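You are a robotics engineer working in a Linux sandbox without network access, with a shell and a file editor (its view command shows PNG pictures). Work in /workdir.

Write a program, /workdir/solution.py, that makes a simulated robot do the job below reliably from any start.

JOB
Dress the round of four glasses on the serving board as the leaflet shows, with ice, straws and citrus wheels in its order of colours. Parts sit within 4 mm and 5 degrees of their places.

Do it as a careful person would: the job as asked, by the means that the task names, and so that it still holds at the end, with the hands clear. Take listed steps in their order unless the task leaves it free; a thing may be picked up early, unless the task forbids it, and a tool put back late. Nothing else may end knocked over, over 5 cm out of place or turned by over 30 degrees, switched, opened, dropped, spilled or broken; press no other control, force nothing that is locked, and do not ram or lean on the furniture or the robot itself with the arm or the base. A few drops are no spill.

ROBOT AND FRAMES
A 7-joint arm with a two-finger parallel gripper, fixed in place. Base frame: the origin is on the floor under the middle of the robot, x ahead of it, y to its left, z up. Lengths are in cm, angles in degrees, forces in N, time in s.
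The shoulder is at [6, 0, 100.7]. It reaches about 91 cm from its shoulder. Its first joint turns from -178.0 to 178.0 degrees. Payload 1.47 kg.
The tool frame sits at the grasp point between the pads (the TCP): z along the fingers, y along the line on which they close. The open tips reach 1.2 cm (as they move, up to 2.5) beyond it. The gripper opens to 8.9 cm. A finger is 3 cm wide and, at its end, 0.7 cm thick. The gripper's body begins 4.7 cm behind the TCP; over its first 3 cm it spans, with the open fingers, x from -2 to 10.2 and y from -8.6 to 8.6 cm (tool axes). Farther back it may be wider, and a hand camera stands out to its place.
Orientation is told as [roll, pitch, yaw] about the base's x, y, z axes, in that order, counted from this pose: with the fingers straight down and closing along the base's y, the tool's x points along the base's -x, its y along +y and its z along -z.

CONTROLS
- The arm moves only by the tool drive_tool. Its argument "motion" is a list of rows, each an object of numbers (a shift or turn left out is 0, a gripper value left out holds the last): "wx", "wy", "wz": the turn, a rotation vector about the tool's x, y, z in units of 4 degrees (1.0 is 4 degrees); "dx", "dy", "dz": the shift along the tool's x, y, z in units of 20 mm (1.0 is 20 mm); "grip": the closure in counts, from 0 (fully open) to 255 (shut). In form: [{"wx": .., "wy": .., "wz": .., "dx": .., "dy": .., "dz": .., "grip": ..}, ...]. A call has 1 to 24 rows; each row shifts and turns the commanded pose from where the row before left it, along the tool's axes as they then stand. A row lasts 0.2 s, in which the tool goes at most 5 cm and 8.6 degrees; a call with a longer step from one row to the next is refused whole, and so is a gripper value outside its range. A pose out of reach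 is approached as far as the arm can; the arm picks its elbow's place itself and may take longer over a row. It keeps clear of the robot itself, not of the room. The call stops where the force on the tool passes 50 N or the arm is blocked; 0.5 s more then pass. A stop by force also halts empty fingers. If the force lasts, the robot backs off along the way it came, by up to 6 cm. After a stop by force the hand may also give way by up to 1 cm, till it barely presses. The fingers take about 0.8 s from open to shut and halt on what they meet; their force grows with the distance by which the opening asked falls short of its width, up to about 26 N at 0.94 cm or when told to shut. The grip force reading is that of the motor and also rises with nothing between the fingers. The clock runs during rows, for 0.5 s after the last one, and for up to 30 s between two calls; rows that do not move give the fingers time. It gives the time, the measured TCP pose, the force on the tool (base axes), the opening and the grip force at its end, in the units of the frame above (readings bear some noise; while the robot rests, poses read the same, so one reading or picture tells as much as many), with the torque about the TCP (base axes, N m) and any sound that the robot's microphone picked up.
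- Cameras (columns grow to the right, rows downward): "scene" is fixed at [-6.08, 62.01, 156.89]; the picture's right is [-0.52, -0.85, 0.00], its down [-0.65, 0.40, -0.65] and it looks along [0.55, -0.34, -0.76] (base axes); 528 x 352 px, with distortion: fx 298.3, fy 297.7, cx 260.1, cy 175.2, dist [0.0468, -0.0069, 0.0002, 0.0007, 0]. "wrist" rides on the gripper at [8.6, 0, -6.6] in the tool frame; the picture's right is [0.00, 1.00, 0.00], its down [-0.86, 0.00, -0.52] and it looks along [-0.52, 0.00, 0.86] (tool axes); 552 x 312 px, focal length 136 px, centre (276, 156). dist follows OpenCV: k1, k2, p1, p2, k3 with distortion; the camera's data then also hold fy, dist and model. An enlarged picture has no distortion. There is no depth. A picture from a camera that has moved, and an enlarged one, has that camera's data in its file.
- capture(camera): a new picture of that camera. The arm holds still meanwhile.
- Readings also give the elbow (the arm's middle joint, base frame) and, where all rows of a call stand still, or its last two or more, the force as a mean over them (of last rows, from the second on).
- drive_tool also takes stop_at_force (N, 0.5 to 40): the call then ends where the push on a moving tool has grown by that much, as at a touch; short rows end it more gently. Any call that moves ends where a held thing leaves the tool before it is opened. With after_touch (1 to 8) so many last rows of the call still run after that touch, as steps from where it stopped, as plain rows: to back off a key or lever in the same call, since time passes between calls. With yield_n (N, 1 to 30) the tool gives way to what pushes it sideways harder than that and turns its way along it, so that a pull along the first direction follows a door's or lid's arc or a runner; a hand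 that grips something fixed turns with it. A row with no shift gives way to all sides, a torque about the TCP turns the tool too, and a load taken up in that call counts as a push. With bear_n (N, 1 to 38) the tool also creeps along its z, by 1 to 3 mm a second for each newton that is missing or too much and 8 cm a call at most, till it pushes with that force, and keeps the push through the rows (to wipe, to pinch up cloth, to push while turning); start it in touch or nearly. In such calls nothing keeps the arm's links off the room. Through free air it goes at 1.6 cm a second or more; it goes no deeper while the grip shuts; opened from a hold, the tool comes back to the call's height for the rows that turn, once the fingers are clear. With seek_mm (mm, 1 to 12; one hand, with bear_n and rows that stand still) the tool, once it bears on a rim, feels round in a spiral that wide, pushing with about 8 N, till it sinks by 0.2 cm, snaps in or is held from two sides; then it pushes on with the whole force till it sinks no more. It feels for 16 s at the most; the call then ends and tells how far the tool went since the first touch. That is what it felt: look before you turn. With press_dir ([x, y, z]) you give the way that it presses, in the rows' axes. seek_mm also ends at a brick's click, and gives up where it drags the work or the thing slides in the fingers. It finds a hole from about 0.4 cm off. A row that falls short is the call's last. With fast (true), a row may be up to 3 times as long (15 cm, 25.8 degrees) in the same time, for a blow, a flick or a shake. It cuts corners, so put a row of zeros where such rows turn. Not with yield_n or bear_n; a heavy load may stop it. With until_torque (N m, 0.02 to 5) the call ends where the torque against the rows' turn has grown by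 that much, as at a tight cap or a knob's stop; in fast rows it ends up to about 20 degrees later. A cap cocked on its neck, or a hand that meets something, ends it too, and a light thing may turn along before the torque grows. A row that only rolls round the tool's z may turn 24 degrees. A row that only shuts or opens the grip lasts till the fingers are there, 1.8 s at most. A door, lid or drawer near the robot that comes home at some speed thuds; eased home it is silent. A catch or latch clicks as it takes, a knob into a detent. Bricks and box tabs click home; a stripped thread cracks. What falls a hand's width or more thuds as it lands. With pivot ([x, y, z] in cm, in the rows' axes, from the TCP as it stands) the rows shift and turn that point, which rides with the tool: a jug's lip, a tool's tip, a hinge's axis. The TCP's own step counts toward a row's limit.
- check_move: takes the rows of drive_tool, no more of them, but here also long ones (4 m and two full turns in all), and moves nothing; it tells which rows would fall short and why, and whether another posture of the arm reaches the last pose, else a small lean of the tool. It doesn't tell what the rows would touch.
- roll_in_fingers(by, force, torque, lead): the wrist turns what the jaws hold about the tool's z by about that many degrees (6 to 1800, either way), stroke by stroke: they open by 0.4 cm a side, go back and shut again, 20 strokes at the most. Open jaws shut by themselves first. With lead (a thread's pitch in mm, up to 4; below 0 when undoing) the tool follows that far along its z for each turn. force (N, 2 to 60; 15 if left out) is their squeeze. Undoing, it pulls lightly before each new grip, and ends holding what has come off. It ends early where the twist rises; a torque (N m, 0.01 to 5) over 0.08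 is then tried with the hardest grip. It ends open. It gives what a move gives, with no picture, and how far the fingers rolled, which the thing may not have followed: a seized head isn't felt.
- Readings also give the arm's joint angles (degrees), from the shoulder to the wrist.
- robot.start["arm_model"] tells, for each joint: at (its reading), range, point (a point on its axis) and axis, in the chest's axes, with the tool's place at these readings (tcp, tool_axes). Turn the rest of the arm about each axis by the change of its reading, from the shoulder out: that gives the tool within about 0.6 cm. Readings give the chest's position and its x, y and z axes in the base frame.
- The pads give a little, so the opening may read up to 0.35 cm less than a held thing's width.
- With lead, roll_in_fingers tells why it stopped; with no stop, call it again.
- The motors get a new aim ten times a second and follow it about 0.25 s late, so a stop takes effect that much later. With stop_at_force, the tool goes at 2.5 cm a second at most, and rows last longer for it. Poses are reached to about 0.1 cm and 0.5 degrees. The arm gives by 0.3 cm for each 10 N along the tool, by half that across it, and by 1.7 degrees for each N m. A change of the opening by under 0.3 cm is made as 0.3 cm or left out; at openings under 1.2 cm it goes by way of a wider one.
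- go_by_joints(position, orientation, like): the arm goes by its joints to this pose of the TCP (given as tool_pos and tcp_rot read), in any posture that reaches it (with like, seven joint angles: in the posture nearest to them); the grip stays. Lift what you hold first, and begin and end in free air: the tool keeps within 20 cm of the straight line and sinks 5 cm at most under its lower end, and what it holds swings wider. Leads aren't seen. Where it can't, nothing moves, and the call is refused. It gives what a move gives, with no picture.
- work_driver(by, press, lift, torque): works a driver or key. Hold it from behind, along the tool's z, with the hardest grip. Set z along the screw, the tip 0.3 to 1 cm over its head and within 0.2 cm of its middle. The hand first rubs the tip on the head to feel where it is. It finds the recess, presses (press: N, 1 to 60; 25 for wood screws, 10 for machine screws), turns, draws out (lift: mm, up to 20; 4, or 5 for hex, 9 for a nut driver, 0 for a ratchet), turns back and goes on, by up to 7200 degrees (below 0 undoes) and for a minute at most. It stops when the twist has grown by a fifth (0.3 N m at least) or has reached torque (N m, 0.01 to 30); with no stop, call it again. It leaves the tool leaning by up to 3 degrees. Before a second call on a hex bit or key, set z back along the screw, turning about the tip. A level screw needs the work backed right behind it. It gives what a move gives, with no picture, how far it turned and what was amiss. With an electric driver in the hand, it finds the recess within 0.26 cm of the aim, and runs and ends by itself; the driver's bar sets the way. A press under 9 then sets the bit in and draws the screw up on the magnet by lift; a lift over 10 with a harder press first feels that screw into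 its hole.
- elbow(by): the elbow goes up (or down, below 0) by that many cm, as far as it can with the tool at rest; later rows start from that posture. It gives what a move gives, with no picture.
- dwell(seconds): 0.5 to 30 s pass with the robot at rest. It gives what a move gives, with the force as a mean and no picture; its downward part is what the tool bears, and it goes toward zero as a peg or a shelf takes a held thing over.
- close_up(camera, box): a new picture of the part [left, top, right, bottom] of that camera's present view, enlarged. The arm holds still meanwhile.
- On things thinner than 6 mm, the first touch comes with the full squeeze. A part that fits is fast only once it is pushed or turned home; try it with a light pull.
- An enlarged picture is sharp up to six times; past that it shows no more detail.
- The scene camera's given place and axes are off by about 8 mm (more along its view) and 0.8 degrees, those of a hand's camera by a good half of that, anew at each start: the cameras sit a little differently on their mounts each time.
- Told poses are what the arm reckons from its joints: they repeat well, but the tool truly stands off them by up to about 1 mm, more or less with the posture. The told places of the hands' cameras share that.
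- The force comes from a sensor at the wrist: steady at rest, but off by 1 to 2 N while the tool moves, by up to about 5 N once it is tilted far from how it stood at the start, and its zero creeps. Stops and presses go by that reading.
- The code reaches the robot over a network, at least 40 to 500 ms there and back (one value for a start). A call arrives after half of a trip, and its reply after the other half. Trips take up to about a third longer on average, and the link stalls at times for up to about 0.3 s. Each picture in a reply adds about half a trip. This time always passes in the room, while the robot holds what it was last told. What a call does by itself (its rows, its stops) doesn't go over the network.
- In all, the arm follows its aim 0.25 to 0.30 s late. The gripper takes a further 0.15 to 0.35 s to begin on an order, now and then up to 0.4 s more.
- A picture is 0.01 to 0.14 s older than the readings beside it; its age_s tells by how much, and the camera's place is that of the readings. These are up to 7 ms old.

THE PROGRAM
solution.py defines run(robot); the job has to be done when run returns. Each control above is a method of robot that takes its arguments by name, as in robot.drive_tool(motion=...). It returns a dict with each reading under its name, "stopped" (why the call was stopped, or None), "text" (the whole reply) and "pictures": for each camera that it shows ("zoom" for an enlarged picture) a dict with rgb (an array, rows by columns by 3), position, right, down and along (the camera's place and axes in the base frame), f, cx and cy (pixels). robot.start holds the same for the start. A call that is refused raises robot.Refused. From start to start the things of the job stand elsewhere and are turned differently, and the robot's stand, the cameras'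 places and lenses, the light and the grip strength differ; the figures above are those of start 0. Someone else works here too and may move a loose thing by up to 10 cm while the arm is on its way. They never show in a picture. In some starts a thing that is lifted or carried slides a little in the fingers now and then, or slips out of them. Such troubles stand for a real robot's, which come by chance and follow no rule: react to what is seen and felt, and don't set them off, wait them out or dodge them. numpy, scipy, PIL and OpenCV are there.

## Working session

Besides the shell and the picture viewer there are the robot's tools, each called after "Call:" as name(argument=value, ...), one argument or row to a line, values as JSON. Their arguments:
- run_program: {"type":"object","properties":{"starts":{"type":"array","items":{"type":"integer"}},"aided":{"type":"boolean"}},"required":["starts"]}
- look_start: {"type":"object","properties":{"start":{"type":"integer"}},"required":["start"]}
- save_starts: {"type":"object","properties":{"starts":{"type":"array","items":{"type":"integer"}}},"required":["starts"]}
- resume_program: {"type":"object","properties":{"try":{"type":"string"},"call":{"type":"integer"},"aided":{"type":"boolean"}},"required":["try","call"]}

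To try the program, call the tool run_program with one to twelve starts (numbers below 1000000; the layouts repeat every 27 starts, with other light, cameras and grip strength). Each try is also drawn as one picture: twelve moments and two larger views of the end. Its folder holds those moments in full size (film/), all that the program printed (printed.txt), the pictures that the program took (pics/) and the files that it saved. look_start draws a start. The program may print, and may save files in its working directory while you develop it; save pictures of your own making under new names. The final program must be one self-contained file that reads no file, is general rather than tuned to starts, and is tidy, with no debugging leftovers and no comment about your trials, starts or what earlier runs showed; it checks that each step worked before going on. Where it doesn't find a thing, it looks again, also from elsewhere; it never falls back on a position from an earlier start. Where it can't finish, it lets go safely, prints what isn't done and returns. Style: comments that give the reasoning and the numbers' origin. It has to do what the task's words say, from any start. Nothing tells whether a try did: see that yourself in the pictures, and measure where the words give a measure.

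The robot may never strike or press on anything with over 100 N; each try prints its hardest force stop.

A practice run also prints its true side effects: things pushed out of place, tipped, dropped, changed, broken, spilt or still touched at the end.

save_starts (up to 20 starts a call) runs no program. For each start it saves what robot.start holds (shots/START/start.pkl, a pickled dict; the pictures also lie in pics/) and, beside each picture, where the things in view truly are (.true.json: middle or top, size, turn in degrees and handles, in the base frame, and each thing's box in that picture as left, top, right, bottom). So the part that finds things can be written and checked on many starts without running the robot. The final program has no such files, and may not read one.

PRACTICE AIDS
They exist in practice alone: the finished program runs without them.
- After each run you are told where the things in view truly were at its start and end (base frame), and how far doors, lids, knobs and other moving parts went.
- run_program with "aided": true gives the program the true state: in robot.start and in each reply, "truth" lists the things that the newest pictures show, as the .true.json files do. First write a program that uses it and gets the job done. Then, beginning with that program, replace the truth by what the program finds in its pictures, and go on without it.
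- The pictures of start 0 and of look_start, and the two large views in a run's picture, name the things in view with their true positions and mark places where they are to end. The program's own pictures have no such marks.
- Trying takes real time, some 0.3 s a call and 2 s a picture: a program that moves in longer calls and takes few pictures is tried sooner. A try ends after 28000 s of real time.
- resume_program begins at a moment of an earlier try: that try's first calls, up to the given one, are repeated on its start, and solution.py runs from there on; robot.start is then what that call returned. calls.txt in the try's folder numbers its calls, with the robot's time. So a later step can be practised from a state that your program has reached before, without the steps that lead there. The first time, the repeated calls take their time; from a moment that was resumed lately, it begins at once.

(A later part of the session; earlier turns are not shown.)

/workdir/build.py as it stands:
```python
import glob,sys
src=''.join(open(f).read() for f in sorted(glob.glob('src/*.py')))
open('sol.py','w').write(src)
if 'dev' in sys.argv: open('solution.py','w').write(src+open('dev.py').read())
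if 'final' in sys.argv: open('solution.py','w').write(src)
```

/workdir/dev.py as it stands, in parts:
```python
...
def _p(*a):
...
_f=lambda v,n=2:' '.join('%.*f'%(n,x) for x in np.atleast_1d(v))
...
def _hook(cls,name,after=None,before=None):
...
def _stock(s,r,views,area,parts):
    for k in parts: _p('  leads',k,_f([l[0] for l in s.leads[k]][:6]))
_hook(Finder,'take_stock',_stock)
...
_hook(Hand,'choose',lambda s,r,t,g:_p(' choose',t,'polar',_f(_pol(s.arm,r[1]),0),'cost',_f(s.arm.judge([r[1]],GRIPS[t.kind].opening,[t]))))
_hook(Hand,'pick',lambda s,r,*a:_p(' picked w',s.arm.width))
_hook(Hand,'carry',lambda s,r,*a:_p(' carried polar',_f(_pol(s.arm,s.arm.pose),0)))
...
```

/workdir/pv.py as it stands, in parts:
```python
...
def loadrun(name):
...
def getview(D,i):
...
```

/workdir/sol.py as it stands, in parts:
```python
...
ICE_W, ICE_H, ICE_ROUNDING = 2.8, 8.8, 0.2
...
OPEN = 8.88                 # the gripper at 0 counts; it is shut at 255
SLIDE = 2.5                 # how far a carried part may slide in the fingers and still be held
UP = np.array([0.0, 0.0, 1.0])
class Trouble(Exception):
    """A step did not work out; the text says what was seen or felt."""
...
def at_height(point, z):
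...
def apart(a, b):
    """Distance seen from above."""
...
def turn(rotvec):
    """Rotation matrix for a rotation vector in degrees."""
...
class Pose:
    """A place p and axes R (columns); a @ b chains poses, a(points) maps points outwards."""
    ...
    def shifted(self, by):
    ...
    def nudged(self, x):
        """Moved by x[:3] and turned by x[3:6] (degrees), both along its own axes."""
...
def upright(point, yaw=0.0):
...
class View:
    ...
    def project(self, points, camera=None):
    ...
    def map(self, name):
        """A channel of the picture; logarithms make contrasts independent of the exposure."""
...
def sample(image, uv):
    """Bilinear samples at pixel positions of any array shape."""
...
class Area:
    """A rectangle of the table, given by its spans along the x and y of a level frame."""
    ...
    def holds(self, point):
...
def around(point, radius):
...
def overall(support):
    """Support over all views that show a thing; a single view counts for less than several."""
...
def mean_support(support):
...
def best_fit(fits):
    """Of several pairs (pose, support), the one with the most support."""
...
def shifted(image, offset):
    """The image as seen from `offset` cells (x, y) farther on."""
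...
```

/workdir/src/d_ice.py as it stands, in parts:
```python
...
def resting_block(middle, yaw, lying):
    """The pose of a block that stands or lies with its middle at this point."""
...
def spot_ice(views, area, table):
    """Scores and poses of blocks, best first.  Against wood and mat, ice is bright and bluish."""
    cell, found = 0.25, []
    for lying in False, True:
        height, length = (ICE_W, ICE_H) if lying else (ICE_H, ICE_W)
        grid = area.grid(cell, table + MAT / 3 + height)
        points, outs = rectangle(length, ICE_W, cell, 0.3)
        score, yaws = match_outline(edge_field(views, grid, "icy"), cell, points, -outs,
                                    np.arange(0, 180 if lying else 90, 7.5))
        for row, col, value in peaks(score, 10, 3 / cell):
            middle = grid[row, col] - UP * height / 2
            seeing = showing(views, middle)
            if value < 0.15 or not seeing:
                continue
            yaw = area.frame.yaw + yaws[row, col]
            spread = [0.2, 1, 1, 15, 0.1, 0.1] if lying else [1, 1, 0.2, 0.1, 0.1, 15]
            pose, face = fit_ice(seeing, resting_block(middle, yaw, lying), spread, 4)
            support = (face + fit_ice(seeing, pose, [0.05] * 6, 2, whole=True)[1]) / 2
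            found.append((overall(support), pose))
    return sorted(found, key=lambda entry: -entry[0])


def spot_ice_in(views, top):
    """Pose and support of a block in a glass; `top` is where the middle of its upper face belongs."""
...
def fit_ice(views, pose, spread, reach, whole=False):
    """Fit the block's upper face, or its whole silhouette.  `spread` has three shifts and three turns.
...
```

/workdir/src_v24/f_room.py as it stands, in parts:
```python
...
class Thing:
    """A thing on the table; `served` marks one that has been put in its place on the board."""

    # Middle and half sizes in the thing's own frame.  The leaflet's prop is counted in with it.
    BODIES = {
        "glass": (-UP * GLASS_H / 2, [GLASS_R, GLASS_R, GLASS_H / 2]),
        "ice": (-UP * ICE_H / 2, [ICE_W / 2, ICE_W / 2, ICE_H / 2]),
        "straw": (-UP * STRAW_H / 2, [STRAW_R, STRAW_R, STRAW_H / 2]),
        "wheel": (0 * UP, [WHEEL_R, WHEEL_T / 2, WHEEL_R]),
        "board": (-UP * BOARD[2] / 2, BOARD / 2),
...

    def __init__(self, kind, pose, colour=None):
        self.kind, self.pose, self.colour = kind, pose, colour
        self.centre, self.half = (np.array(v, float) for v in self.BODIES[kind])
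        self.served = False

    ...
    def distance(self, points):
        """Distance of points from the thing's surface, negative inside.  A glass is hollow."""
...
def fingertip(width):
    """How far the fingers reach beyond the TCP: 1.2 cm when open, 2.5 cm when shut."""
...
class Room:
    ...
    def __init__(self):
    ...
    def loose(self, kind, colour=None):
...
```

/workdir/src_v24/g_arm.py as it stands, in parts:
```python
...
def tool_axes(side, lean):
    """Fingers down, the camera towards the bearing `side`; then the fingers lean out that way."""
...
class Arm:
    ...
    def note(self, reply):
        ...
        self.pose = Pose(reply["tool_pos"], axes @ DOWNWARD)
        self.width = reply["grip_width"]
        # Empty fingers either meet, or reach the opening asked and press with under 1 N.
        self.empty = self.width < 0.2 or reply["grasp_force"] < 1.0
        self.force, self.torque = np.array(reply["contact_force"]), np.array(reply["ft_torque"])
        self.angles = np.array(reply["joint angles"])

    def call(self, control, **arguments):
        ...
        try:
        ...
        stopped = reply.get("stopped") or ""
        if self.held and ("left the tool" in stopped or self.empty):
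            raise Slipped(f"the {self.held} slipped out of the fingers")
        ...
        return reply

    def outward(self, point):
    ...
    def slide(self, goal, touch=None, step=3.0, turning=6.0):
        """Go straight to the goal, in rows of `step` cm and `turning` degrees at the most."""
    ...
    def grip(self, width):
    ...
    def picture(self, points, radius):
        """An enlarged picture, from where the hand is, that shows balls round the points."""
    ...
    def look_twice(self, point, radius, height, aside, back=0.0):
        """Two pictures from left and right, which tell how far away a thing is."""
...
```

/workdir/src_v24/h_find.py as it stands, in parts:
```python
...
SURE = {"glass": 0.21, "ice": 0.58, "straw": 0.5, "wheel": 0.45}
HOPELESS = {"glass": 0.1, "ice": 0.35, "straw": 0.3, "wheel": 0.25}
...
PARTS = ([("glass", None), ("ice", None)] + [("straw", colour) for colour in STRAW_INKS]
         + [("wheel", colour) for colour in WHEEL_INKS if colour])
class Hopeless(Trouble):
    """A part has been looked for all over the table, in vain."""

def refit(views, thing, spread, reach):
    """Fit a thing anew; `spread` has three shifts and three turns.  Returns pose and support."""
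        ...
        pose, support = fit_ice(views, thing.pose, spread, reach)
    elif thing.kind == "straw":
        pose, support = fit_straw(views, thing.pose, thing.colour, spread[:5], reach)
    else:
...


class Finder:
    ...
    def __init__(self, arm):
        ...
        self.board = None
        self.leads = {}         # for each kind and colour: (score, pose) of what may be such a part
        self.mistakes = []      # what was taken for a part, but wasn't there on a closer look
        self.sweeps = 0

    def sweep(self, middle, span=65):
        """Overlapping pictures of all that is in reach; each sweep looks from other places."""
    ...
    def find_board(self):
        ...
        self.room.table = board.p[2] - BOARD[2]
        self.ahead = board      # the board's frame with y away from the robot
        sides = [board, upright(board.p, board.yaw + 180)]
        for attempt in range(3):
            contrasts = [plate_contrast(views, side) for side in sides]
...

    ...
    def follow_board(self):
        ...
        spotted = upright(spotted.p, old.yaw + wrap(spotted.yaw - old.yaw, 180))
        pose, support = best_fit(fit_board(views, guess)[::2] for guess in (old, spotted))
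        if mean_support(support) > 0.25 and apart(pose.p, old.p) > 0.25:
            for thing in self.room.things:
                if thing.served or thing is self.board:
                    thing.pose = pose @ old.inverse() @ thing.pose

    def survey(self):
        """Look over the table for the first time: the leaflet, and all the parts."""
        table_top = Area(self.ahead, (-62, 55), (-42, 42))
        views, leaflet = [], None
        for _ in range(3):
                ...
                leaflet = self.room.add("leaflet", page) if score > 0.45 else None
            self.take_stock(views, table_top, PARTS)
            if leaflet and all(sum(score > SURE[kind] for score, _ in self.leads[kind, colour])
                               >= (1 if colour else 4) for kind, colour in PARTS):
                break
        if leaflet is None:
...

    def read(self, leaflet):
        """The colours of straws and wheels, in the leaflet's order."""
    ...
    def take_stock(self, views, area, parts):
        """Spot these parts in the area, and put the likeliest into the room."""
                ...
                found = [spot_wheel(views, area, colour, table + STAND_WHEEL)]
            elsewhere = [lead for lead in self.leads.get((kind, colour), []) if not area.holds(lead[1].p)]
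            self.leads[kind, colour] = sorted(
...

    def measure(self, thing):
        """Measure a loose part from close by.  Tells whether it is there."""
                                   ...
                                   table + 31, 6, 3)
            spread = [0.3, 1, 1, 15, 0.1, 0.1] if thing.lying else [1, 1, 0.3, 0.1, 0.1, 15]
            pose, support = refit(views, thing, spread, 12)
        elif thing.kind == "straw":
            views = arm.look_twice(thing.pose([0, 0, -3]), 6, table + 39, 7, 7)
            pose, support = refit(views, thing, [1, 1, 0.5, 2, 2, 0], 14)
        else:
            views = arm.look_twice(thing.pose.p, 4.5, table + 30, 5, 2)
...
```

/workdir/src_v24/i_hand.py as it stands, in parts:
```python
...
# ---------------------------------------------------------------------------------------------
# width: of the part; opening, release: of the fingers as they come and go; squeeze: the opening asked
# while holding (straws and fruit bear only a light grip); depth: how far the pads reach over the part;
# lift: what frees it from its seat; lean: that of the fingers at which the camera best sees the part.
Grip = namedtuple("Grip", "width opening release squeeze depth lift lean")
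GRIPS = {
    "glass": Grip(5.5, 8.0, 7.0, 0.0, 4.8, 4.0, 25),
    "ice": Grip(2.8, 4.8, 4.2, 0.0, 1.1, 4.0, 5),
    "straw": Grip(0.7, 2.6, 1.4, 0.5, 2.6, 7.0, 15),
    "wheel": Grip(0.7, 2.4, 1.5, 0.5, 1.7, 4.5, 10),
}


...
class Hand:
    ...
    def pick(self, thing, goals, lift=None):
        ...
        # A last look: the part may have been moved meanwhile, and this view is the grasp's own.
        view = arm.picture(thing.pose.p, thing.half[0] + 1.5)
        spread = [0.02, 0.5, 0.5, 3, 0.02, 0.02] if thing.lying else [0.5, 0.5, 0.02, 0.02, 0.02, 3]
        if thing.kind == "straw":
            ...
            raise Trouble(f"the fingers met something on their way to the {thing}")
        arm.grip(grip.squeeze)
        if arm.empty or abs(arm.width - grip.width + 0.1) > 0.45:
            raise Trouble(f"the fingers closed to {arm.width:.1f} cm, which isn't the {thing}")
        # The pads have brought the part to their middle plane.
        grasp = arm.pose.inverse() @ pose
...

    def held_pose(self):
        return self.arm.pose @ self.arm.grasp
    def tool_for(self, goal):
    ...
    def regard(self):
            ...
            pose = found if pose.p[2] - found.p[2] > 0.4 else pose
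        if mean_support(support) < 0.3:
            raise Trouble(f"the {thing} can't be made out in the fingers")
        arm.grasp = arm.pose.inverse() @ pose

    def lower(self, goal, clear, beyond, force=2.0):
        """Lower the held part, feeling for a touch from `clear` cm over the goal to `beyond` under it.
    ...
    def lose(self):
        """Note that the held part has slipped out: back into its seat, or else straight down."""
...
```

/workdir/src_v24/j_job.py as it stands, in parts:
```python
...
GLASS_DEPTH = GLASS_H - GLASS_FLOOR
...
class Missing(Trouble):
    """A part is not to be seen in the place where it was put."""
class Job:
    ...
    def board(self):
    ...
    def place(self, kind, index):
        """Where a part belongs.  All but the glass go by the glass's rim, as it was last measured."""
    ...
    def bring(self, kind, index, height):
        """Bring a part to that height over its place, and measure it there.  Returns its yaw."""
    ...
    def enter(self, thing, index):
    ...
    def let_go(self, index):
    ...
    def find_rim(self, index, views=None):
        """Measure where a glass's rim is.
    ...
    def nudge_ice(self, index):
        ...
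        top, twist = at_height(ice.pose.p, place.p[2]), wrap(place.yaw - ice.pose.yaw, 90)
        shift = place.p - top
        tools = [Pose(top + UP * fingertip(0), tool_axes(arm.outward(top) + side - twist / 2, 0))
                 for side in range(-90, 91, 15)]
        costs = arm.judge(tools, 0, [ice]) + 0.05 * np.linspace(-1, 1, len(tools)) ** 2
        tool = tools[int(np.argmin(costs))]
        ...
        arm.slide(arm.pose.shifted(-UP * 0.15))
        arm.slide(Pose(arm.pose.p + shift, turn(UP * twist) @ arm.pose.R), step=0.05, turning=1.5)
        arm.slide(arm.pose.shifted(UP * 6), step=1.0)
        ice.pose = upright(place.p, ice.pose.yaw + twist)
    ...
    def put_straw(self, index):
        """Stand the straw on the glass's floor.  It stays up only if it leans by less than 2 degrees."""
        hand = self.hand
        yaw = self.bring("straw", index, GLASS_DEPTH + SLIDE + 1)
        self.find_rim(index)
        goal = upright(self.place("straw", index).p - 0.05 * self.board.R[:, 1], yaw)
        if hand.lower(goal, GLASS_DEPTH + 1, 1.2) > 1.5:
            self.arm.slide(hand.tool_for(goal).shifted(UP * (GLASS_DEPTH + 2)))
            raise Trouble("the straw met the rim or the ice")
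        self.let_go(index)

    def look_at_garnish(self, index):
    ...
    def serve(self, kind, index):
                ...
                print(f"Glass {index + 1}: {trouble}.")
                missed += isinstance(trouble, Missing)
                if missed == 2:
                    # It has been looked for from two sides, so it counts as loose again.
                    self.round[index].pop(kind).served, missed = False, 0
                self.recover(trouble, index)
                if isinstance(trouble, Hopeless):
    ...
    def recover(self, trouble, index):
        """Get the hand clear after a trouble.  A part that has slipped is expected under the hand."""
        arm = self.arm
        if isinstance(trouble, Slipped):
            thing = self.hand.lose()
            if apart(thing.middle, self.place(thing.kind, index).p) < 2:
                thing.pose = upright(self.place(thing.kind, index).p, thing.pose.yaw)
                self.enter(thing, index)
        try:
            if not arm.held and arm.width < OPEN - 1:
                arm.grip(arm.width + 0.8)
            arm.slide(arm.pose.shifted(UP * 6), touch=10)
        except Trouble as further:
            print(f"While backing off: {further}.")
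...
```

```bash
cd /workdir && python - <<'E'
import re
def sub(f,a,b,n=1):
    s=open(f).read(); assert s.count(a)>=1,(f,a); assert n==0 or s.count(a)==1,(f,a,s.count(a)); open(f,'w').write(s.replace(a,b))
# ---- arm
f='src/g_arm.py'
sub(f,'''        self.width = reply["grip_width"]
        # Empty fingers either meet, or reach the opening asked and press with under 1 N.
        self.empty = self.width < 0.2 or reply["grasp_force"] < 1.0
        self.force, self.torque = np.array(reply["contact_force"]), np.array(reply["ft_torque"])
''','''        self.width, self.squeeze = reply["grip_width"], reply["grasp_force"]
        self.force, self.torque = np.array(reply["contact_force"]), np.array(reply["ft_torque"])
''')
sub(f,'''("left the tool" in stopped or self.empty)''','''("left the tool" in stopped or self.width < 0.2)''')
# ---- ice
f='src/d_ice.py'
sub(f,'''            pose, face = fit_ice(seeing, resting_block(middle, yaw, lying), spread, 4)
            support = (face + fit_ice(seeing, pose, [0.05] * 6, 2, whole=True)[1]) / 2
            found.append((overall(support), pose))
    return sorted(found, key=lambda entry: -entry[0])
''','''            pose, support = verify_ice(seeing, resting_block(middle, yaw, lying), spread, 4)
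            found.append((overall(support), pose))
    return found


def verify_ice(views, pose, spread, reach):
    """Fit the upper face of a block on the table.  The support also counts the rest of its looks."""
    pose, face = fit_ice(views, pose, spread, reach)
    whole = fit_ice(views, pose, [0.05] * 6, 2, whole=True)[1]
    # The steel rack has a like outline; but across it the brightness varies by 0.35, on ice by 0.1.
    upward = np.round(pose.R[2])
    inner = np.array(list(itertools.product(np.linspace(-0.7, 0.7, 7), repeat=3)))
    points = pose(((1 - np.abs(upward)) * inner + upward - UP) * [ICE_W, ICE_W, ICE_H] / 2)
    uneven = [np.ptp(np.percentile(sample(view.map("icy"), view.project(points)), [10, 90]))
              for view in views]
    return pose, (face + whole) / 2 * np.interp(uneven, [0.2, 0.35], [1.0, 0.6])
''')
# ---- room
f='src/f_room.py'
sub(f,'''    """A thing on the table; `served` marks one that has been put in its place on the board."""
''','''    """A thing on the table.

    `score` tells how well it was seen; `served` marks one that has been put in its place on the board.
    """
''')
sub(f,'''    def __init__(self, kind, pose, colour=None):
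        self.kind, self.pose, self.colour = kind, pose, colour
''','''    def __init__(self, kind, pose, colour=None, score=1.0):
        self.kind, self.pose, self.colour, self.score = kind, pose, colour, score
''')
# ---- finder
f='src/h_find.py'
sub(f,'''        self.leads = {}         # for each kind and colour: (score, pose) of what may be such a part
''','''        self.leads = {part: [] for part in PARTS}   # what may be a part, besides those in the room
''')
sub(f,'''        table_top = Area(self.ahead, (-62, 55), (-42, 42))
        views, leaflet = [], None''','''        views, leaflet = [], None''')
sub(f,'''            self.take_stock(views, table_top, PARTS)
            if leaflet and all(sum(score > SURE[kind] for score, _ in self.leads[kind, colour])
                               >= (1 if colour else 4) for kind, colour in PARTS):
''','''            self.take_stock(views, self.table_top, PARTS)
            if leaflet and all(sum(map(is_sure, self.room.loose(*part))) == number(*part) for part in PARTS):
''')
sub(f,'''        self.ahead = board      # the board's frame with y away from the robot
''','''        self.ahead = board      # the board's frame with y away from the robot
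        self.table_top = Area(board, (-62, 55), (-42, 42))
''')
sub(f,'''def refit(views''','''def is_sure(thing):
    return thing.score > SURE[thing.kind]


def number(kind, colour):
    """How many such parts there are."""
    return 4 if kind in ("glass", "ice") and colour is None else 1


def refit(views''')
s=open(f).read()
a=s.index('            elsewhere = [lead for lead'); b=s.index('    def measure(self')
s=s[:a]+'''            leads = [lead for lead in self.room.loose(kind, colour) + self.leads[kind, colour]
                     if not area.holds(lead.middle)]
            self.restock(kind, colour, leads + [Thing(kind, pose, colour, score) for score, pose in found
                                                if score > HOPELESS[kind]])

    def restock(self, kind, colour, leads):
        """Take the best leads for true, until the room has as many such parts as there must be."""
        room, self.leads[kind, colour] = self.room, []
        room.things = [thing for thing in room.things if thing not in room.loose(kind, colour)]
        for lead in sorted(leads, key=lambda lead: -lead.score):
            # What misled before gets one more chance, if it now looks right.
            misled = sum(old.kind == kind and apart(old.middle, lead.middle) < 2 for old in self.mistakes)
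            if misled > is_sure(lead) or not self.has_room(lead):
                continue
            known = sum((thing.kind, thing.colour) == (kind, colour) for thing in room.things)
            (room.things if known < number(kind, colour) else self.leads[kind, colour]).append(lead)

    def has_room(self, lead):
        """No two things share a place, and only what has fallen can be on the board."""
        if lead.lying:
            return all(thing.distance(lead.middle) > 0 for thing in self.room.things)
        return self.board.distance(at_height(lead.middle, self.room.table + 1)) > 0 and all(
            thing.distance(lead.middle) > 1 and apart(thing.middle, lead.middle) > 2.5
            for thing in self.room.things)

    def locate(self, kind, colour):
        """A loose part of this kind, freshly measured.  One that is gone is looked for round about."""
        arm, swept = self.arm, 0
        for _ in range(10):
            known = self.room.loose(kind, colour)
            if not known and swept == 2:
                break
            if not known or (not any(map(is_sure, known)) and not swept):
                swept += 1
                self.take_stock(self.sweep(arm.outward(self.ahead.p) + 8), self.table_top, [(kind, colour)])
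                continue
            thing = min(known, key=lambda thing: (not is_sure(thing), thing.lying,
                                                  apart(thing.middle, arm.shoulder)))
            if self.measure(thing):
                return thing
            self.mistakes.append(thing)
            self.search_round(thing)
        raise Hopeless(f"no {Thing(kind, Pose(UP), colour)} was found")

    def search_round(self, thing):
        """Look for a part that isn't where it was: moved by up to 10 cm, or fallen and rolled farther."""
        views = self.arm.look_twice(thing.middle, 19, self.room.table + 44, 10)
        self.take_stock(views, around(thing.middle, 19), [(thing.kind, thing.colour)])

'''+s[b:]
a=s.index('''            spread = [0.3, 1, 1, 15, 0.1, 0.1] if thing.lying'''); b=s.index('''        elif thing.kind == "straw":
            views = arm.look_twice''')
s=s[:a]+'''            spread = [0.3, 1, 1, 15, 0.1, 0.1] if thing.lying else [1, 1, 0.3, 0.1, 0.1, 15]
            guesses = [thing.pose.nudged([0, 0, 0, 0, 0, angle]) for angle in (0, -30, 30)]
            pose, support = best_fit(verify_ice(views, guess, spread, 12)
                                     for guess in guesses[:1 if thing.lying else 3])
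            support = mean_support(support)
'''+s[b:]
s=s.replace('''            thing.pose = pose
        return support > 0.5''','''            thing.pose, thing.score = pose, 1.0
        return support > 0.5''')
open(f,'w').write(s)
# ---- hand
f='src/i_hand.py'
sub(f,'''# width: of the part; opening, release: of the fingers as they come and go; squeeze: the opening asked
# while holding (straws and fruit bear only a light grip); depth: how far the pads reach over the part;
# lift: what frees it from its seat; lean: that of the fingers at which the camera best sees the part.
Grip = namedtuple("Grip", "width opening release squeeze depth lift lean")
GRIPS = {
    "glass": Grip(5.5, 8.0, 7.0, 0.0, 4.8, 4.0, 25),
    "ice": Grip(2.8, 4.8, 4.2, 0.0, 1.1, 4.0, 5),
    "straw": Grip(0.7, 2.6, 1.4, 0.5, 2.6, 7.0, 15),
    "wheel": Grip(0.7, 2.4, 1.5, 0.5, 1.7, 4.5, 10),
}
''','''# width: of the part; opening, release: of the fingers as they come and go; tender: it bears only a
# light grip; depth: how far the pads reach over the part; lift: what frees it from its seat; lean:
# that of the fingers at which the camera best sees the part.
Grip = namedtuple("Grip", "width opening release tender depth lift lean")
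GRIPS = {
    "glass": Grip(5.5, 8.0, 7.0, False, 4.8, 4.0, 25),
    "ice": Grip(2.8, 4.8, 4.2, False, 1.1, 4.0, 5),
    "straw": Grip(0.7, 2.6, 1.4, True, 2.6, 7.0, 15),
    "wheel": Grip(0.7, 2.6, 1.5, True, 1.7, 4.5, 10),
}
IDLE = 0.45     # the grip force reads under this with nothing between fingers that are still apart
''')
sub(f,'''        view = arm.picture(thing.pose.p, thing.half[0] + 1.5)
''','''        view = arm.picture(thing.pose.p, 6 if thing.kind == "ice" else thing.half[0] + 1.5)
''')
sub(f,'''        arm.grip(grip.squeeze)
        if arm.empty or abs(arm.width - grip.width + 0.1) > 0.45:
            raise Trouble(f"the fingers closed to {arm.width:.1f} cm, which isn't the {thing}")
''','''        self.close(grip)
        if arm.squeeze < 2 * IDLE or abs(arm.width - grip.width + 0.1) > 0.45:
            raise Trouble(f"the fingers closed to {arm.width:.1f} cm, and not on the {thing}")
''')
sub(f,'''    def held_pose(self):''','''    def close(self, grip):
        """Close the fingers on a part.

        Straws and fruit dent from 7 N on, and the jaws press with 20 N once they are asked for 1 mm
        less than is between them.  Asked for 0.7 mm less, they come to rest with anything from 0 to
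        3 N, so they close anew until the hold is firm enough.
        """
        arm = self.arm
        arm.grip(grip.width - 0.07 if grip.tender else 0.0)
        for enough in [1.6] * 8 + [1.0] * 4:
            if arm.squeeze >= enough:
                break
            arm.grip(grip.opening)
            arm.grip(grip.width - 0.07)

    def held_pose(self):''')
sub(f,'''        if mean_support(support) < 0.3:
            raise Trouble(f"the {thing} can't be made out in the fingers")
''','''        if mean_support(support) < 0.3:
            raise (Slipped if arm.squeeze < IDLE else Trouble)(f"the {thing} can't be seen in the fingers")
''')
# ---- job
f='src/j_job.py'
sub(f,'''        pose, support = best_fit(
            fit_ice(views, upright(place.p, ice.pose.yaw + angle), [0.4, 0.4, 0.1, 0.1, 0.1, 15], 10)
            for angle in (0, -15, 15, -30, 30, 45))
        if mean_support(support) < 0.4:
            raise Missing("the ice block can't be made out in the glass")
        ice.pose = pose
''','''        pose, support = spot_ice_in(views, at_height(rim, place.p[2]))
        if mean_support(support) < 0.4:
            # Clear ice in clear glass is faint, so the fingers will have to feel for it.
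            ice.pose = place
            return False
        ice.pose = pose
''')
sub(f,'''        shift = place.p - top
        tools = [Pose(top + UP * fingertip(0), tool_axes(arm.outward(top) + side - twist / 2, 0))
                 for side in range(-90, 91, 15)]
''','''        mending = upright(place.p, twist) @ Pose(-top)
        # Halfway between the block's middle and its place, the fingers keep clear of the wall.
        tcp = (top + place.p) / 2 + UP * fingertip(0)
        tools = [Pose(tcp, tool_axes(arm.outward(top) + side - twist / 2, 0)) for side in range(-90, 91, 15)]
''')
sub(f,'''        arm.slide(Pose(arm.pose.p + shift, turn(UP * twist) @ arm.pose.R), step=0.05, turning=1.5)
''','''        arm.slide(mending @ arm.pose, step=0.05, turning=1.5)
''')
sub(f,'''        hand = self.hand
        yaw = self.bring("straw", index, GLASS_DEPTH + SLIDE + 1)
        self.find_rim(index)
        goal = upright(self.place("straw", index).p - 0.05 * self.board.R[:, 1], yaw)
        if hand.lower(goal, GLASS_DEPTH + 1, 1.2) > 1.5:
            self.arm.slide(hand.tool_for(goal).shifted(UP * (GLASS_DEPTH + 2)))
            raise Trouble("the straw met the rim or the ice")
        self.let_go(index)
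''','''        arm, hand, back = self.arm, self.hand, self.board.R[:, 1]
        yaw = self.bring("straw", index, GLASS_DEPTH + SLIDE + 1)
        self.find_rim(index)
        goal = upright(self.place("straw", index).p - 0.05 * back, yaw)
        # The gap behind the ice leaves 2.7 mm either way.  So the foot passes the rim well inside it,
        # and then the top of the ice close to the wall.
        for outwards, height in (-0.5, GLASS_DEPTH + 1), (-0.5, ICE_H + 2), (0.17, ICE_H + 1), (0.17, ICE_H - 1):
            if hand.meets(goal.shifted(outwards * back + height * UP)):
                arm.slide(hand.tool_for(goal).shifted(UP * (GLASS_DEPTH + SLIDE + 1)))
                raise Trouble("the straw met the rim or the ice")
        hand.lower(goal, ICE_H - 3, 0.8)
        arm.slide(arm.pose.shifted(UP * 0.1))
        self.let_go(index)
''')
sub('src/i_hand.py','''    def lower(self, goal''','''    def meets(self, goal):
        """Bring the held part to the goal, and tell whether it meets something on the way.

        In a light grip the part slides before the push suffices for a stop; but at rest the force
        reads to 0.3 N, which shows even that.
        """
        before = self.arm.force[2]
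        return self.arm.slide(self.tool_for(goal), touch=3.5, step=0.4) or self.arm.force[2] - before > 1.2

    def lower(self, goal''')
sub(f,'''                missed += isinstance(trouble, Missing)
                if missed == 2:
                    # It has been looked for from two sides, so it counts as loose again.
                    self.round[index].pop(kind).served, missed = False, 0
''','''                missed += isinstance(trouble, Missing)
                if missed == 2:
                    # It has been looked for twice, so it counts as loose again.
                    self.round[index].pop(kind).served, missed = False, 0
''')
sub(f,'''        arm = self.arm
        if isinstance(trouble, Slipped):
            thing = self.hand.lose()
            if apart(thing.middle, self.place(thing.kind, index).p) < 2:
                thing.pose = upright(self.place(thing.kind, index).p, thing.pose.yaw)
                self.enter(thing, index)
        try:
            if not arm.held and arm.width < OPEN - 1:
                arm.grip(arm.width + 0.8)
            arm.slide(arm.pose.shifted(UP * 6), touch=10)
''','''        arm, lost = self.arm, isinstance(trouble, Slipped) and self.hand.lose()
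        if lost and apart(lost.middle, self.place(lost.kind, index).p) < 2:
            lost.pose = upright(self.place(lost.kind, index).p, lost.pose.yaw)
            self.enter(lost, index)
        try:
            if not arm.held and arm.width < OPEN - 1:
                arm.grip(arm.width + 0.8)
            arm.slide(arm.pose.shifted(UP * 6), touch=10)
            if lost and not lost.served:
                self.finder.search_round(lost)
''')
sub('dev.py','''_f([l[0] for l in s.leads[k]][:6]))''','''_f([l.score for l in s.room.loose(*k)]),'|',_f([l.score for l in s.leads[k]][:3]))''')
sub('dev.py','''_p(' picked w',s.arm.width))''','''_p(' picked w',s.arm.width,'F',s.arm.squeeze))
_hook(Hand,'meets',lambda s,r,*a:_p('  meets',r,_f(s.arm.force,1),'sq',s.arm.squeeze))''')
E
python build.py dev && python -c "import solution" && python t19.py | head -0; python - <<'E'
import os; os.chdir('/workdir')
from pv import *
D=loadrun('024_start3')
for c in D['cases']:
    if c['kind']=='ice' and c['ctx']=='measure':
        V=[getview(D,i) for i in c['views']]
        p,s=verify_ice(V,Pose(*c['pose']),*c['a']); print(c['views'],np.round(s,2),end=' ; ')
E
```

```text
[50, 51] [0.88 0.85] ; [63, 64] [0.78 0.56] ; [66, 67] [0.04 0.  ] ; [70, 71] [0.03 0.05] ; [74, 75] [0.18 0.14] ; [78, 79] [0.78 0.8 ] ; [91, 92] [0.76 0.86] ; [94, 95] [0.83 0.83] ; [97, 98] [0.73 0.81] ; [108, 109] [0.26 0.24] ; [112, 113] [0.02 0.01] ; [116, 117] [0.3  0.26] ; [119, 120] [0.36 0.34] ; [123, 124] [0.29 0.27] ; [126, 127] [0.32 0.25] ; [130, 131] [0.26 0.29] ; [134, 135] [0.28 0.28] ; [138, 139] [0.26 0.2 ] ; [142, 143] [0.24 0.28] ; [146, 147] [0.22 0.36] ; [150, 151] [0.08 0.1 ] ; [154, 155] [0.18 0.2 ] ; [158, 159] [0.19 0.27] ; [162, 163] [0.27 0.23] ; [166, 167] [0.2  0.15] ; [170, 171] [0.16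 0.17] ; [174, 175] [0.27 0.02] ; [178, 179] [0.88 0.77] ; Exception ignored on flushing sys.stdout:
BrokenPipeError: [Errno 32] Broken pipe
```

```bash
cd /workdir && cat > ed.py <<'E'
def sub(f,a,b,n=1):
    f=f if '.' in f else __import__('glob').glob(f'src/{f}_*.py')[0]
    s=open(f).read(); assert s.count(a)>=1,(f,a); assert n==0 or s.count(a)==1,(f,a,s.count(a)); open(f,'w').write(s.replace(a,b))
def cut(f,a,b,new):
    f=f if '.' in f else __import__('glob').glob(f'src/{f}_*.py')[0]
    s=open(f).read(); i=s.index(a); j=s.index(b,i) if b else len(s); open(f,'w').write(s[:i]+new+s[j:])
E
python - <<'E'
from ed import *
sub('h','''                     if not area.holds(lead.middle)]''','''                     if is_sure(lead) or not area.holds(lead.middle)]''')
sub('h','''        views = self.arm.look_twice(thing.middle, 19, self.room.table + 44, 10)
''','''        views = self.arm.look_twice(thing.middle, 19, self.room.table + 44, 10)
        thing.score = 0.0
''')
E
python build.py dev && python -c "import solution"
```

```text
(no output)
```

Call:
run_program(
  starts=[3,9,11,12,13,16],
  aided=true,
)

```text
start 3: the program ran to its end; ended at 973 s after 576 calls; force stops 0; side effects: none; picture: runs/026_start3/film.png
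truly, at the start (base frame, cm): serving board middle [41.0, 38.2, 75.1], turned -47.0 degrees; collins glass middle [24.3, 55.7, 81.3], turned 170.0 degrees; long ice block middle [32.2, 33.0, 78.4], turned 110.0 degrees; cocktail straw middle [70.3, 16.8, 84.3], turned 140.0 degrees; lime wheel middle [67.5, 24.3, 78.4], turned -40.0 degrees; collins glass middle [15.5, 63.8, 81.3], turned -63.0 degrees; long ice block middle [9.8, 40.4, 75.4], turned 43.0 degrees; cocktail straw middle [62.6, 7.6, 84.3], turned 140.0 degrees; orange wheel middle [58.5, 13.6, 78.4], turned -40.0 degrees; collins glass middle [8.4, 54.2, 81.3], turned -7.0 degrees; long ice block middle [51.2, 1.8, 78.4], turned -11.0 degrees; cocktail straw middle [74.2, 21.4, 84.3], turned 140.0 degrees; collins glass middle [28.3, 67.4, 81.3], turned 11.0 degrees; long ice block middle [47.8, 46.7, 78.4], turned -152.0 degrees; cocktail straw middle [66.5, 12.2, 84.3], turned 140.0 degrees; lemon wheel middle [63.0, 19.0, 78.4], turned -40.0 degrees
truly, at the end (base frame, cm): serving board middle [41.0, 38.2, 75.1], turned -47.0 degrees; collins glass middle [37.9, 41.5, 81.9], turned 2.0 degrees; long ice block middle [32.3, 47.6, 80.8], turned 45.0 degrees; cocktail straw middle [33.7, 48.9, 85.9], turned 168.0 degrees; lime wheel middle [34.1, 45.8, 88.1], turned 132.0 degrees; collins glass middle [43.9, 35.1, 81.9], turned -150.0 degrees; long ice block middle [49.7, 29.1, 80.8], turned 134.0 degrees; cocktail straw middle [39.4, 42.9, 85.9], turned 168.0 degrees; orange wheel middle [39.7, 39.6, 88.1], turned 134.0 degrees; collins glass middle [32.3, 47.6, 81.9], turned -173.0 degrees; long ice block middle [38.1, 41.4, 80.8], turned -48.0 degrees; cocktail straw middle [45.4, 36.5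, 85.9], turned 163.0 degrees; collins glass middle [49.8, 29.1, 81.9], turned -111.0 degrees; long ice block middle [43.8, 35.0, 80.8], turned 134.0 degrees; cocktail straw middle [51.2, 30.3, 85.9], turned 168.0 degrees; lemon wheel middle [51.6, 27.3, 88.1], turned 132.0 degrees
The round is dressed.
calls 576 pics 158 clock 973 real 882

start 9: the program ran to its end; ended at 864 s after 585 calls; force stops 0; side effects: none; picture: runs/026_start9/film.png
truly, at the start (base frame, cm): serving board middle [38.2, 40.8, 75.1], turned 136.0 degrees; collins glass middle [35.7, 63.9, 80.7], turned 110.0 degrees; long ice block middle [40.0, 15.7, 78.4], turned -167.0 degrees; cocktail straw middle [62.6, 15.8, 84.3], turned 131.0 degrees; lime wheel middle [61.1, 23.7, 78.4], turned -49.0 degrees; collins glass middle [11.3, 54.5, 81.3], turned -129.0 degrees; long ice block middle [1.6, 50.3, 79.0], turned -40.0 degrees; cocktail straw middle [53.5, 8.0, 84.3], turned 131.0 degrees; orange wheel middle [50.5, 14.6, 78.4], turned -49.0 degrees; collins glass middle [8.9, 46.0, 81.3], turned -38.0 degrees; long ice block middle [24.4, 19.8, 78.4], turned 67.0 degrees; cocktail straw middle [67.2, 19.7, 84.3], turned 131.0 degrees; collins glass middle [19.9, 61.7, 81.3], turned -33.0 degrees; long ice block middle [27.3, 38.8, 78.4], turned 19.0 degrees; cocktail straw middle [58.1, 11.9, 84.3], turned 131.0 degrees; lemon wheel middle [55.8, 19.1, 78.4], turned -49.0 degrees
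truly, at the end (base frame, cm): serving board middle [38.2, 40.8, 75.1], turned 136.0 degrees; collins glass middle [29.2, 49.8, 81.9], turned -159.0 degrees; long ice block middle [41.2, 37.9, 80.8], turned -43.0 degrees; cocktail straw middle [46.2, 30.7, 85.9], turned 154.0 degrees; lime wheel middle [45.8, 33.8, 88.1], turned -44.0 degrees; collins glass middle [41.0, 37.9, 81.9], turned -127.0 degrees; long ice block middle [29.2, 49.8, 80.8], turned 136.0 degrees; cocktail straw middle [39.9, 36.6, 85.9], turned 154.0 degrees; orange wheel middle [39.3, 39.8, 88.1], turned -45.0 degrees; collins glass middle [47.5, 32.0, 81.9], turned 67.0 degrees; long ice block middle [47.6, 32.0, 80.8], turned 137.0 degrees; cocktail straw middle [34.0, 42.3, 85.9], turned 154.0 degrees; collins glass middle [35.2, 43.6, 81.9], turned -18.0 degrees; long ice block middle [35.3, 43.7, 80.8], turned 137.0 degrees; cocktail straw middle [27.9, 48.7, 85.9], turned 154.0 degrees; lemon wheel middle [27.5, 51.6, 88.1], turned -44.0 degrees
The round is dressed.
calls 585 pics 148 clock 864 real 816

start 11: the program ran to its end; ended at 23 s after 18 calls; force stops 0; side effects: none; picture: runs/026_start11/film.png
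truly, at the start (base frame, cm): serving board middle [44.0, 45.2, 75.1], turned -48.0 degrees; collins glass middle [21.1, 52.4, 81.1], turned -101.0 degrees; long ice block middle [27.6, 68.7, 79.0], turned -133.0 degrees; cocktail straw middle [65.5, 19.0, 84.3], turned 132.0 degrees; lime wheel middle [63.7, 26.8, 78.4], turned -48.0 degrees; collins glass middle [44.7, 67.6, 80.7], turned 4.0 degrees; long ice block middle [28.5, 30.7, 78.4], turned 12.0 degrees; cocktail straw middle [56.6, 10.9, 84.3], turned 132.0 degrees; orange wheel middle [53.4, 17.4, 78.4], turned -48.0 degrees; collins glass middle [7.3, 58.8, 81.3], turned 44.0 degrees; long ice block middle [54.7, 47.7, 78.4], turned 96.0 degrees; cocktail straw middle [69.9, 23.0, 84.3], turned 132.0 degrees; collins glass middle [19.9, 71.7, 81.3], turned 86.0 degrees; long ice block middle [26.0, 53.1, 75.4], turned 17.0 degrees; cocktail straw middle [61.0, 14.9, 84.3], turned 132.0 degrees; lemon wheel middle [58.6, 22.1, 78.4], turned -48.0 degrees
truly, at the end (base frame, cm): serving board middle [44.0, 45.2, 75.1], turned -48.0 degrees; collins glass middle [21.1, 52.4, 81.1], turned -101.0 degrees; long ice block middle [27.6, 68.7, 79.0], turned -133.0 degrees; cocktail straw middle [65.5, 19.0, 84.3], turned 132.0 degrees; lime wheel middle [63.7, 26.8, 78.4], turned -48.0 degrees; collins glass middle [44.7, 67.6, 80.7], turned 4.0 degrees; long ice block middle [28.5, 30.7, 78.4], turned 12.0 degrees; cocktail straw middle [56.6, 10.9, 84.3], turned 132.0 degrees; orange wheel middle [53.4, 17.4, 78.4], turned -48.0 degrees; collins glass middle [7.3, 58.8, 81.3], turned 44.0 degrees; long ice block middle [54.7, 47.7, 78.4], turned 96.0 degrees; cocktail straw middle [69.9, 23.0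, 84.3], turned 132.0 degrees; collins glass middle [19.9, 71.7, 81.3], turned 86.0 degrees; long ice block middle [26.0, 53.1, 75.4], turned 17.0 degrees; cocktail straw middle [61.0, 14.9, 84.3], turned 132.0 degrees; lemon wheel middle [58.6, 22.1, 78.4], turned -48.0 degrees
The round is not dressed: the serving board could not be measured.
calls 18 pics 7 clock 23 real 18

start 12: the program ran to its end; ended at 1137 s after 703 calls; force stops 0; side effects: none; picture: runs/026_start12/film.png
truly, at the start (base frame, cm): serving board middle [53.7, 1.3, 75.1], turned -100.0 degrees; collins glass middle [39.5, 25.9, 81.3], turned 9.0 degrees; long ice block middle [27.9, 5.5, 78.4], turned 139.0 degrees; cocktail straw middle [48.6, -31.0, 84.3], turned 98.0 degrees; lime wheel middle [51.6, -23.5, 78.4], turned -82.0 degrees; collins glass middle [33.9, 41.1, 81.3], turned -103.0 degrees; long ice block middle [37.6, -15.3, 78.4], turned -5.0 degrees; cocktail straw middle [36.7, -32.6, 84.3], turned 98.0 degrees; orange wheel middle [37.7, -25.4, 78.4], turned -82.0 degrees; collins glass middle [58.1, 40.0, 81.1], turned -123.0 degrees; long ice block middle [29.2, -3.8, 78.4], turned -1.0 degrees; cocktail straw middle [54.5, -30.2, 84.3], turned 98.0 degrees; collins glass middle [67.1, 32.9, 80.7], turned 116.0 degrees; long ice block middle [28.2, -35.6, 78.4], turned -97.0 degrees; cocktail straw middle [42.6, -31.8, 84.3], turned 98.0 degrees; lemon wheel middle [44.7, -24.5, 78.4], turned -82.0 degrees
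truly, at the end (base frame, cm): serving board middle [53.7, 1.3, 75.1], turned -100.0 degrees; collins glass middle [56.1, 13.9, 81.9], turned 179.0 degrees; long ice block middle [55.9, 13.8, 80.8], turned 80.0 degrees; cocktail straw middle [58.1, 13.8, 85.9], turned 62.0 degrees; lime wheel middle [55.7, 11.4, 88.1], turned 82.0 degrees; collins glass middle [54.5, 5.5, 81.9], turned 173.0 degrees; long ice block middle [53.1, -3.0, 80.8], turned 170.0 degrees; cocktail straw middle [56.5, 5.3, 85.9], turned 129.0 degrees; orange wheel middle [54.1, 3.1, 88.1], turned -99.0 degrees; collins glass middle [53.1, -3.0, 81.9], turned 107.0 degrees; long ice block middle [54.3, 5.6, 80.8], turned 80.0 degrees; cocktail straw middle [54.9, -3.3, 85.9], turned 119.0 degrees; collins glass middle [51.7, -11.4, 81.9], turned -28.0 degrees; long ice block middle [51.6, -11.4, 80.8], turned -100.0 degrees; cocktail straw middle [53.7, -11.7, 85.9], turned 134.0 degrees; lemon wheel middle [51.4, -13.9, 88.1], turned 83.0 degrees
The round is dressed.
calls 703 pics 176 clock 1136 real 1037

start 13: the program ran to its end; ended at 1025 s after 721 calls; force stops 0; side effects: none; picture: runs/026_start13/film.png
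truly, at the start (base frame, cm): serving board middle [50.9, 37.6, 75.1], turned -45.0 degrees; collins glass middle [51.1, 58.2, 80.7], turned -119.0 degrees; long ice block middle [50.6, 26.5, 78.4], turned 15.0 degrees; cocktail straw middle [68.2, 11.9, 84.3], turned 138.0 degrees; lime wheel middle [65.7, 19.6, 78.4], turned -42.0 degrees; collins glass middle [34.2, 81.0, 81.1], turned 114.0 degrees; long ice block middle [24.8, 65.6, 79.0], turned 163.0 degrees; cocktail straw middle [60.2, 3.0, 84.3], turned 138.0 degrees; orange wheel middle [56.4, 9.1, 78.4], turned -42.0 degrees; collins glass middle [25.6, 52.4, 81.3], turned -176.0 degrees; long ice block middle [44.9, 16.8, 78.4], turned -168.0 degrees; cocktail straw middle [72.2, 16.4, 84.3], turned 138.0 degrees; collins glass middle [30.0, 60.2, 81.3], turned 57.0 degrees; long ice block middle [27.6, 42.5, 78.4], turned 21.0 degrees; cocktail straw middle [64.2, 7.4, 84.3], turned 138.0 degrees; lemon wheel middle [61.0, 14.3, 78.4], turned -42.0 degrees
truly, at the end (base frame, cm): serving board middle [50.9, 37.6, 75.1], turned -45.0 degrees; collins glass middle [53.9, 34.5, 81.9], turned 152.0 degrees; long ice block middle [53.8, 34.5, 80.8], turned -47.0 degrees; cocktail straw middle [43.3, 47.9, 85.9], turned 153.0 degrees; lime wheel middle [43.7, 44.8, 88.1], turned 135.0 degrees; collins glass middle [34.2, 81.0, 81.1], turned 114.0 degrees; long ice block middle [24.8, 65.6, 79.0], turned 163.0 degrees; cocktail straw middle [49.3, 42.0, 85.9], turned -171.0 degrees; orange wheel middle [49.7, 38.9, 88.1], turned 134.0 degrees; collins glass middle [41.9, 46.7, 81.9], turned 16.0 degrees; long ice block middle [41.8, 46.6, 80.8], turned -45.0 degrees; cocktail straw middle [55.3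, 35.8, 85.9], turned 167.0 degrees; collins glass middle [47.9, 40.7, 81.9], turned -94.0 degrees; long ice block middle [47.7, 40.4, 80.8], turned -45.0 degrees; cocktail straw middle [64.2, 7.4, 84.3], turned 138.0 degrees; lemon wheel middle [61.0, 14.3, 78.4], turned -42.0 degrees
Glass 4: the arm fell short of its goal.
While backing off: the arm fell short of its goal.
Glass 4: the arm fell short of its goal.
While backing off: the arm fell short of its goal.
Glass 4: the arm fell short of its goal.
While backing off: the arm fell short of its goal.
Glass 4: the arm fell short of its goal.
While backing off: the arm fell short of its goal.
Glass 4: the arm fell short of its goal.
While backing off: the arm fell short of its goal.
Glass 4: the arm fell short of its goal.
While backing off: the arm fell short of its goal.
Glass 4: the arm fell short of its goal.
While backing off: the arm fell short of its goal.
Glass 4: the arm fell short of its goal.
While backing off: the arm fell short of its goal.
Glass 4: the arm fell short of its goal.
While backing off: the arm fell short of its goal.
Glass 4: the arm fell short of its goal.
While backing off: the arm fell short of its goal.
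Not done: the glass of place 4.
Not done: the ice of place 4.
Not done: the straw of place 4.
Not done: the wheel of place 4.
calls 711 pics 154 clock 1024 real 874

start 16: the program ran to its end; ended at 859 s after 547 calls; force stops 0; side effects: none; picture: runs/026_start16/film.png
truly, at the start (base frame, cm): serving board middle [34.5, 40.2, 75.1], turned -43.0 degrees; collins glass middle [3.6, 38.0, 80.7], turned 108.0 degrees; long ice block middle [0.5, 69.6, 75.4], turned -139.0 degrees; cocktail straw middle [66.7, 22.0, 84.3], turned 134.0 degrees; lime wheel middle [64.7, 29.9, 78.4], turned -46.0 degrees; collins glass middle [22.8, 72.2, 80.7], turned 126.0 degrees; long ice block middle [46.4, 5.6, 78.4], turned -77.0 degrees; cocktail straw middle [58.0, 13.8, 84.3], turned 134.0 degrees; orange wheel middle [54.6, 20.2, 78.4], turned -46.0 degrees; collins glass middle [16.3, 64.6, 81.3], turned 160.0 degrees; long ice block middle [41.0, 55.4, 78.4], turned -48.0 degrees; cocktail straw middle [71.0, 26.2, 84.3], turned 134.0 degrees; collins glass middle [35.0, 67.7, 80.7], turned -138.0 degrees; long ice block middle [46.0, 49.5, 78.4], turned -36.0 degrees; cocktail straw middle [62.3, 17.9, 84.3], turned 134.0 degrees; lemon wheel middle [59.7, 25.0, 78.4], turned -46.0 degrees
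truly, at the end (base frame, cm): serving board middle [34.5, 40.2, 75.1], turned -43.0 degrees; collins glass middle [25.3, 48.8, 81.9], turned -100.0 degrees; long ice block middle [43.7, 31.6, 80.8], turned 48.0 degrees; cocktail straw middle [26.5, 50.3, 85.9], turned 158.0 degrees; lime wheel middle [27.3, 47.1, 88.1], turned 137.0 degrees; collins glass middle [43.8, 31.7, 81.9], turned 8.0 degrees; long ice block middle [25.3, 48.7, 80.8], turned -133.0 degrees; cocktail straw middle [32.6, 44.5, 85.9], turned 162.0 degrees; orange wheel middle [33.3, 41.4, 88.1], turned 137.0 degrees; collins glass middle [31.4, 43.1, 81.9], turned 13.0 degrees; long ice block middle [37.8, 37.1, 80.8], turned 48.0 degrees; cocktail straw middle [39.1, 38.7, 85.9], turned 156.0 degrees; collins glass middle [37.9, 37.2, 81.9], turned 119.0 degrees; long ice block middle [31.6, 43.0, 80.8], turned 49.0 degrees; cocktail straw middle [45.0, 33.0, 85.9], turned 162.0 degrees; lemon wheel middle [45.7, 29.9, 88.1], turned 137.0 degrees
The round is dressed.
calls 547 pics 146 clock 858 real 792
```

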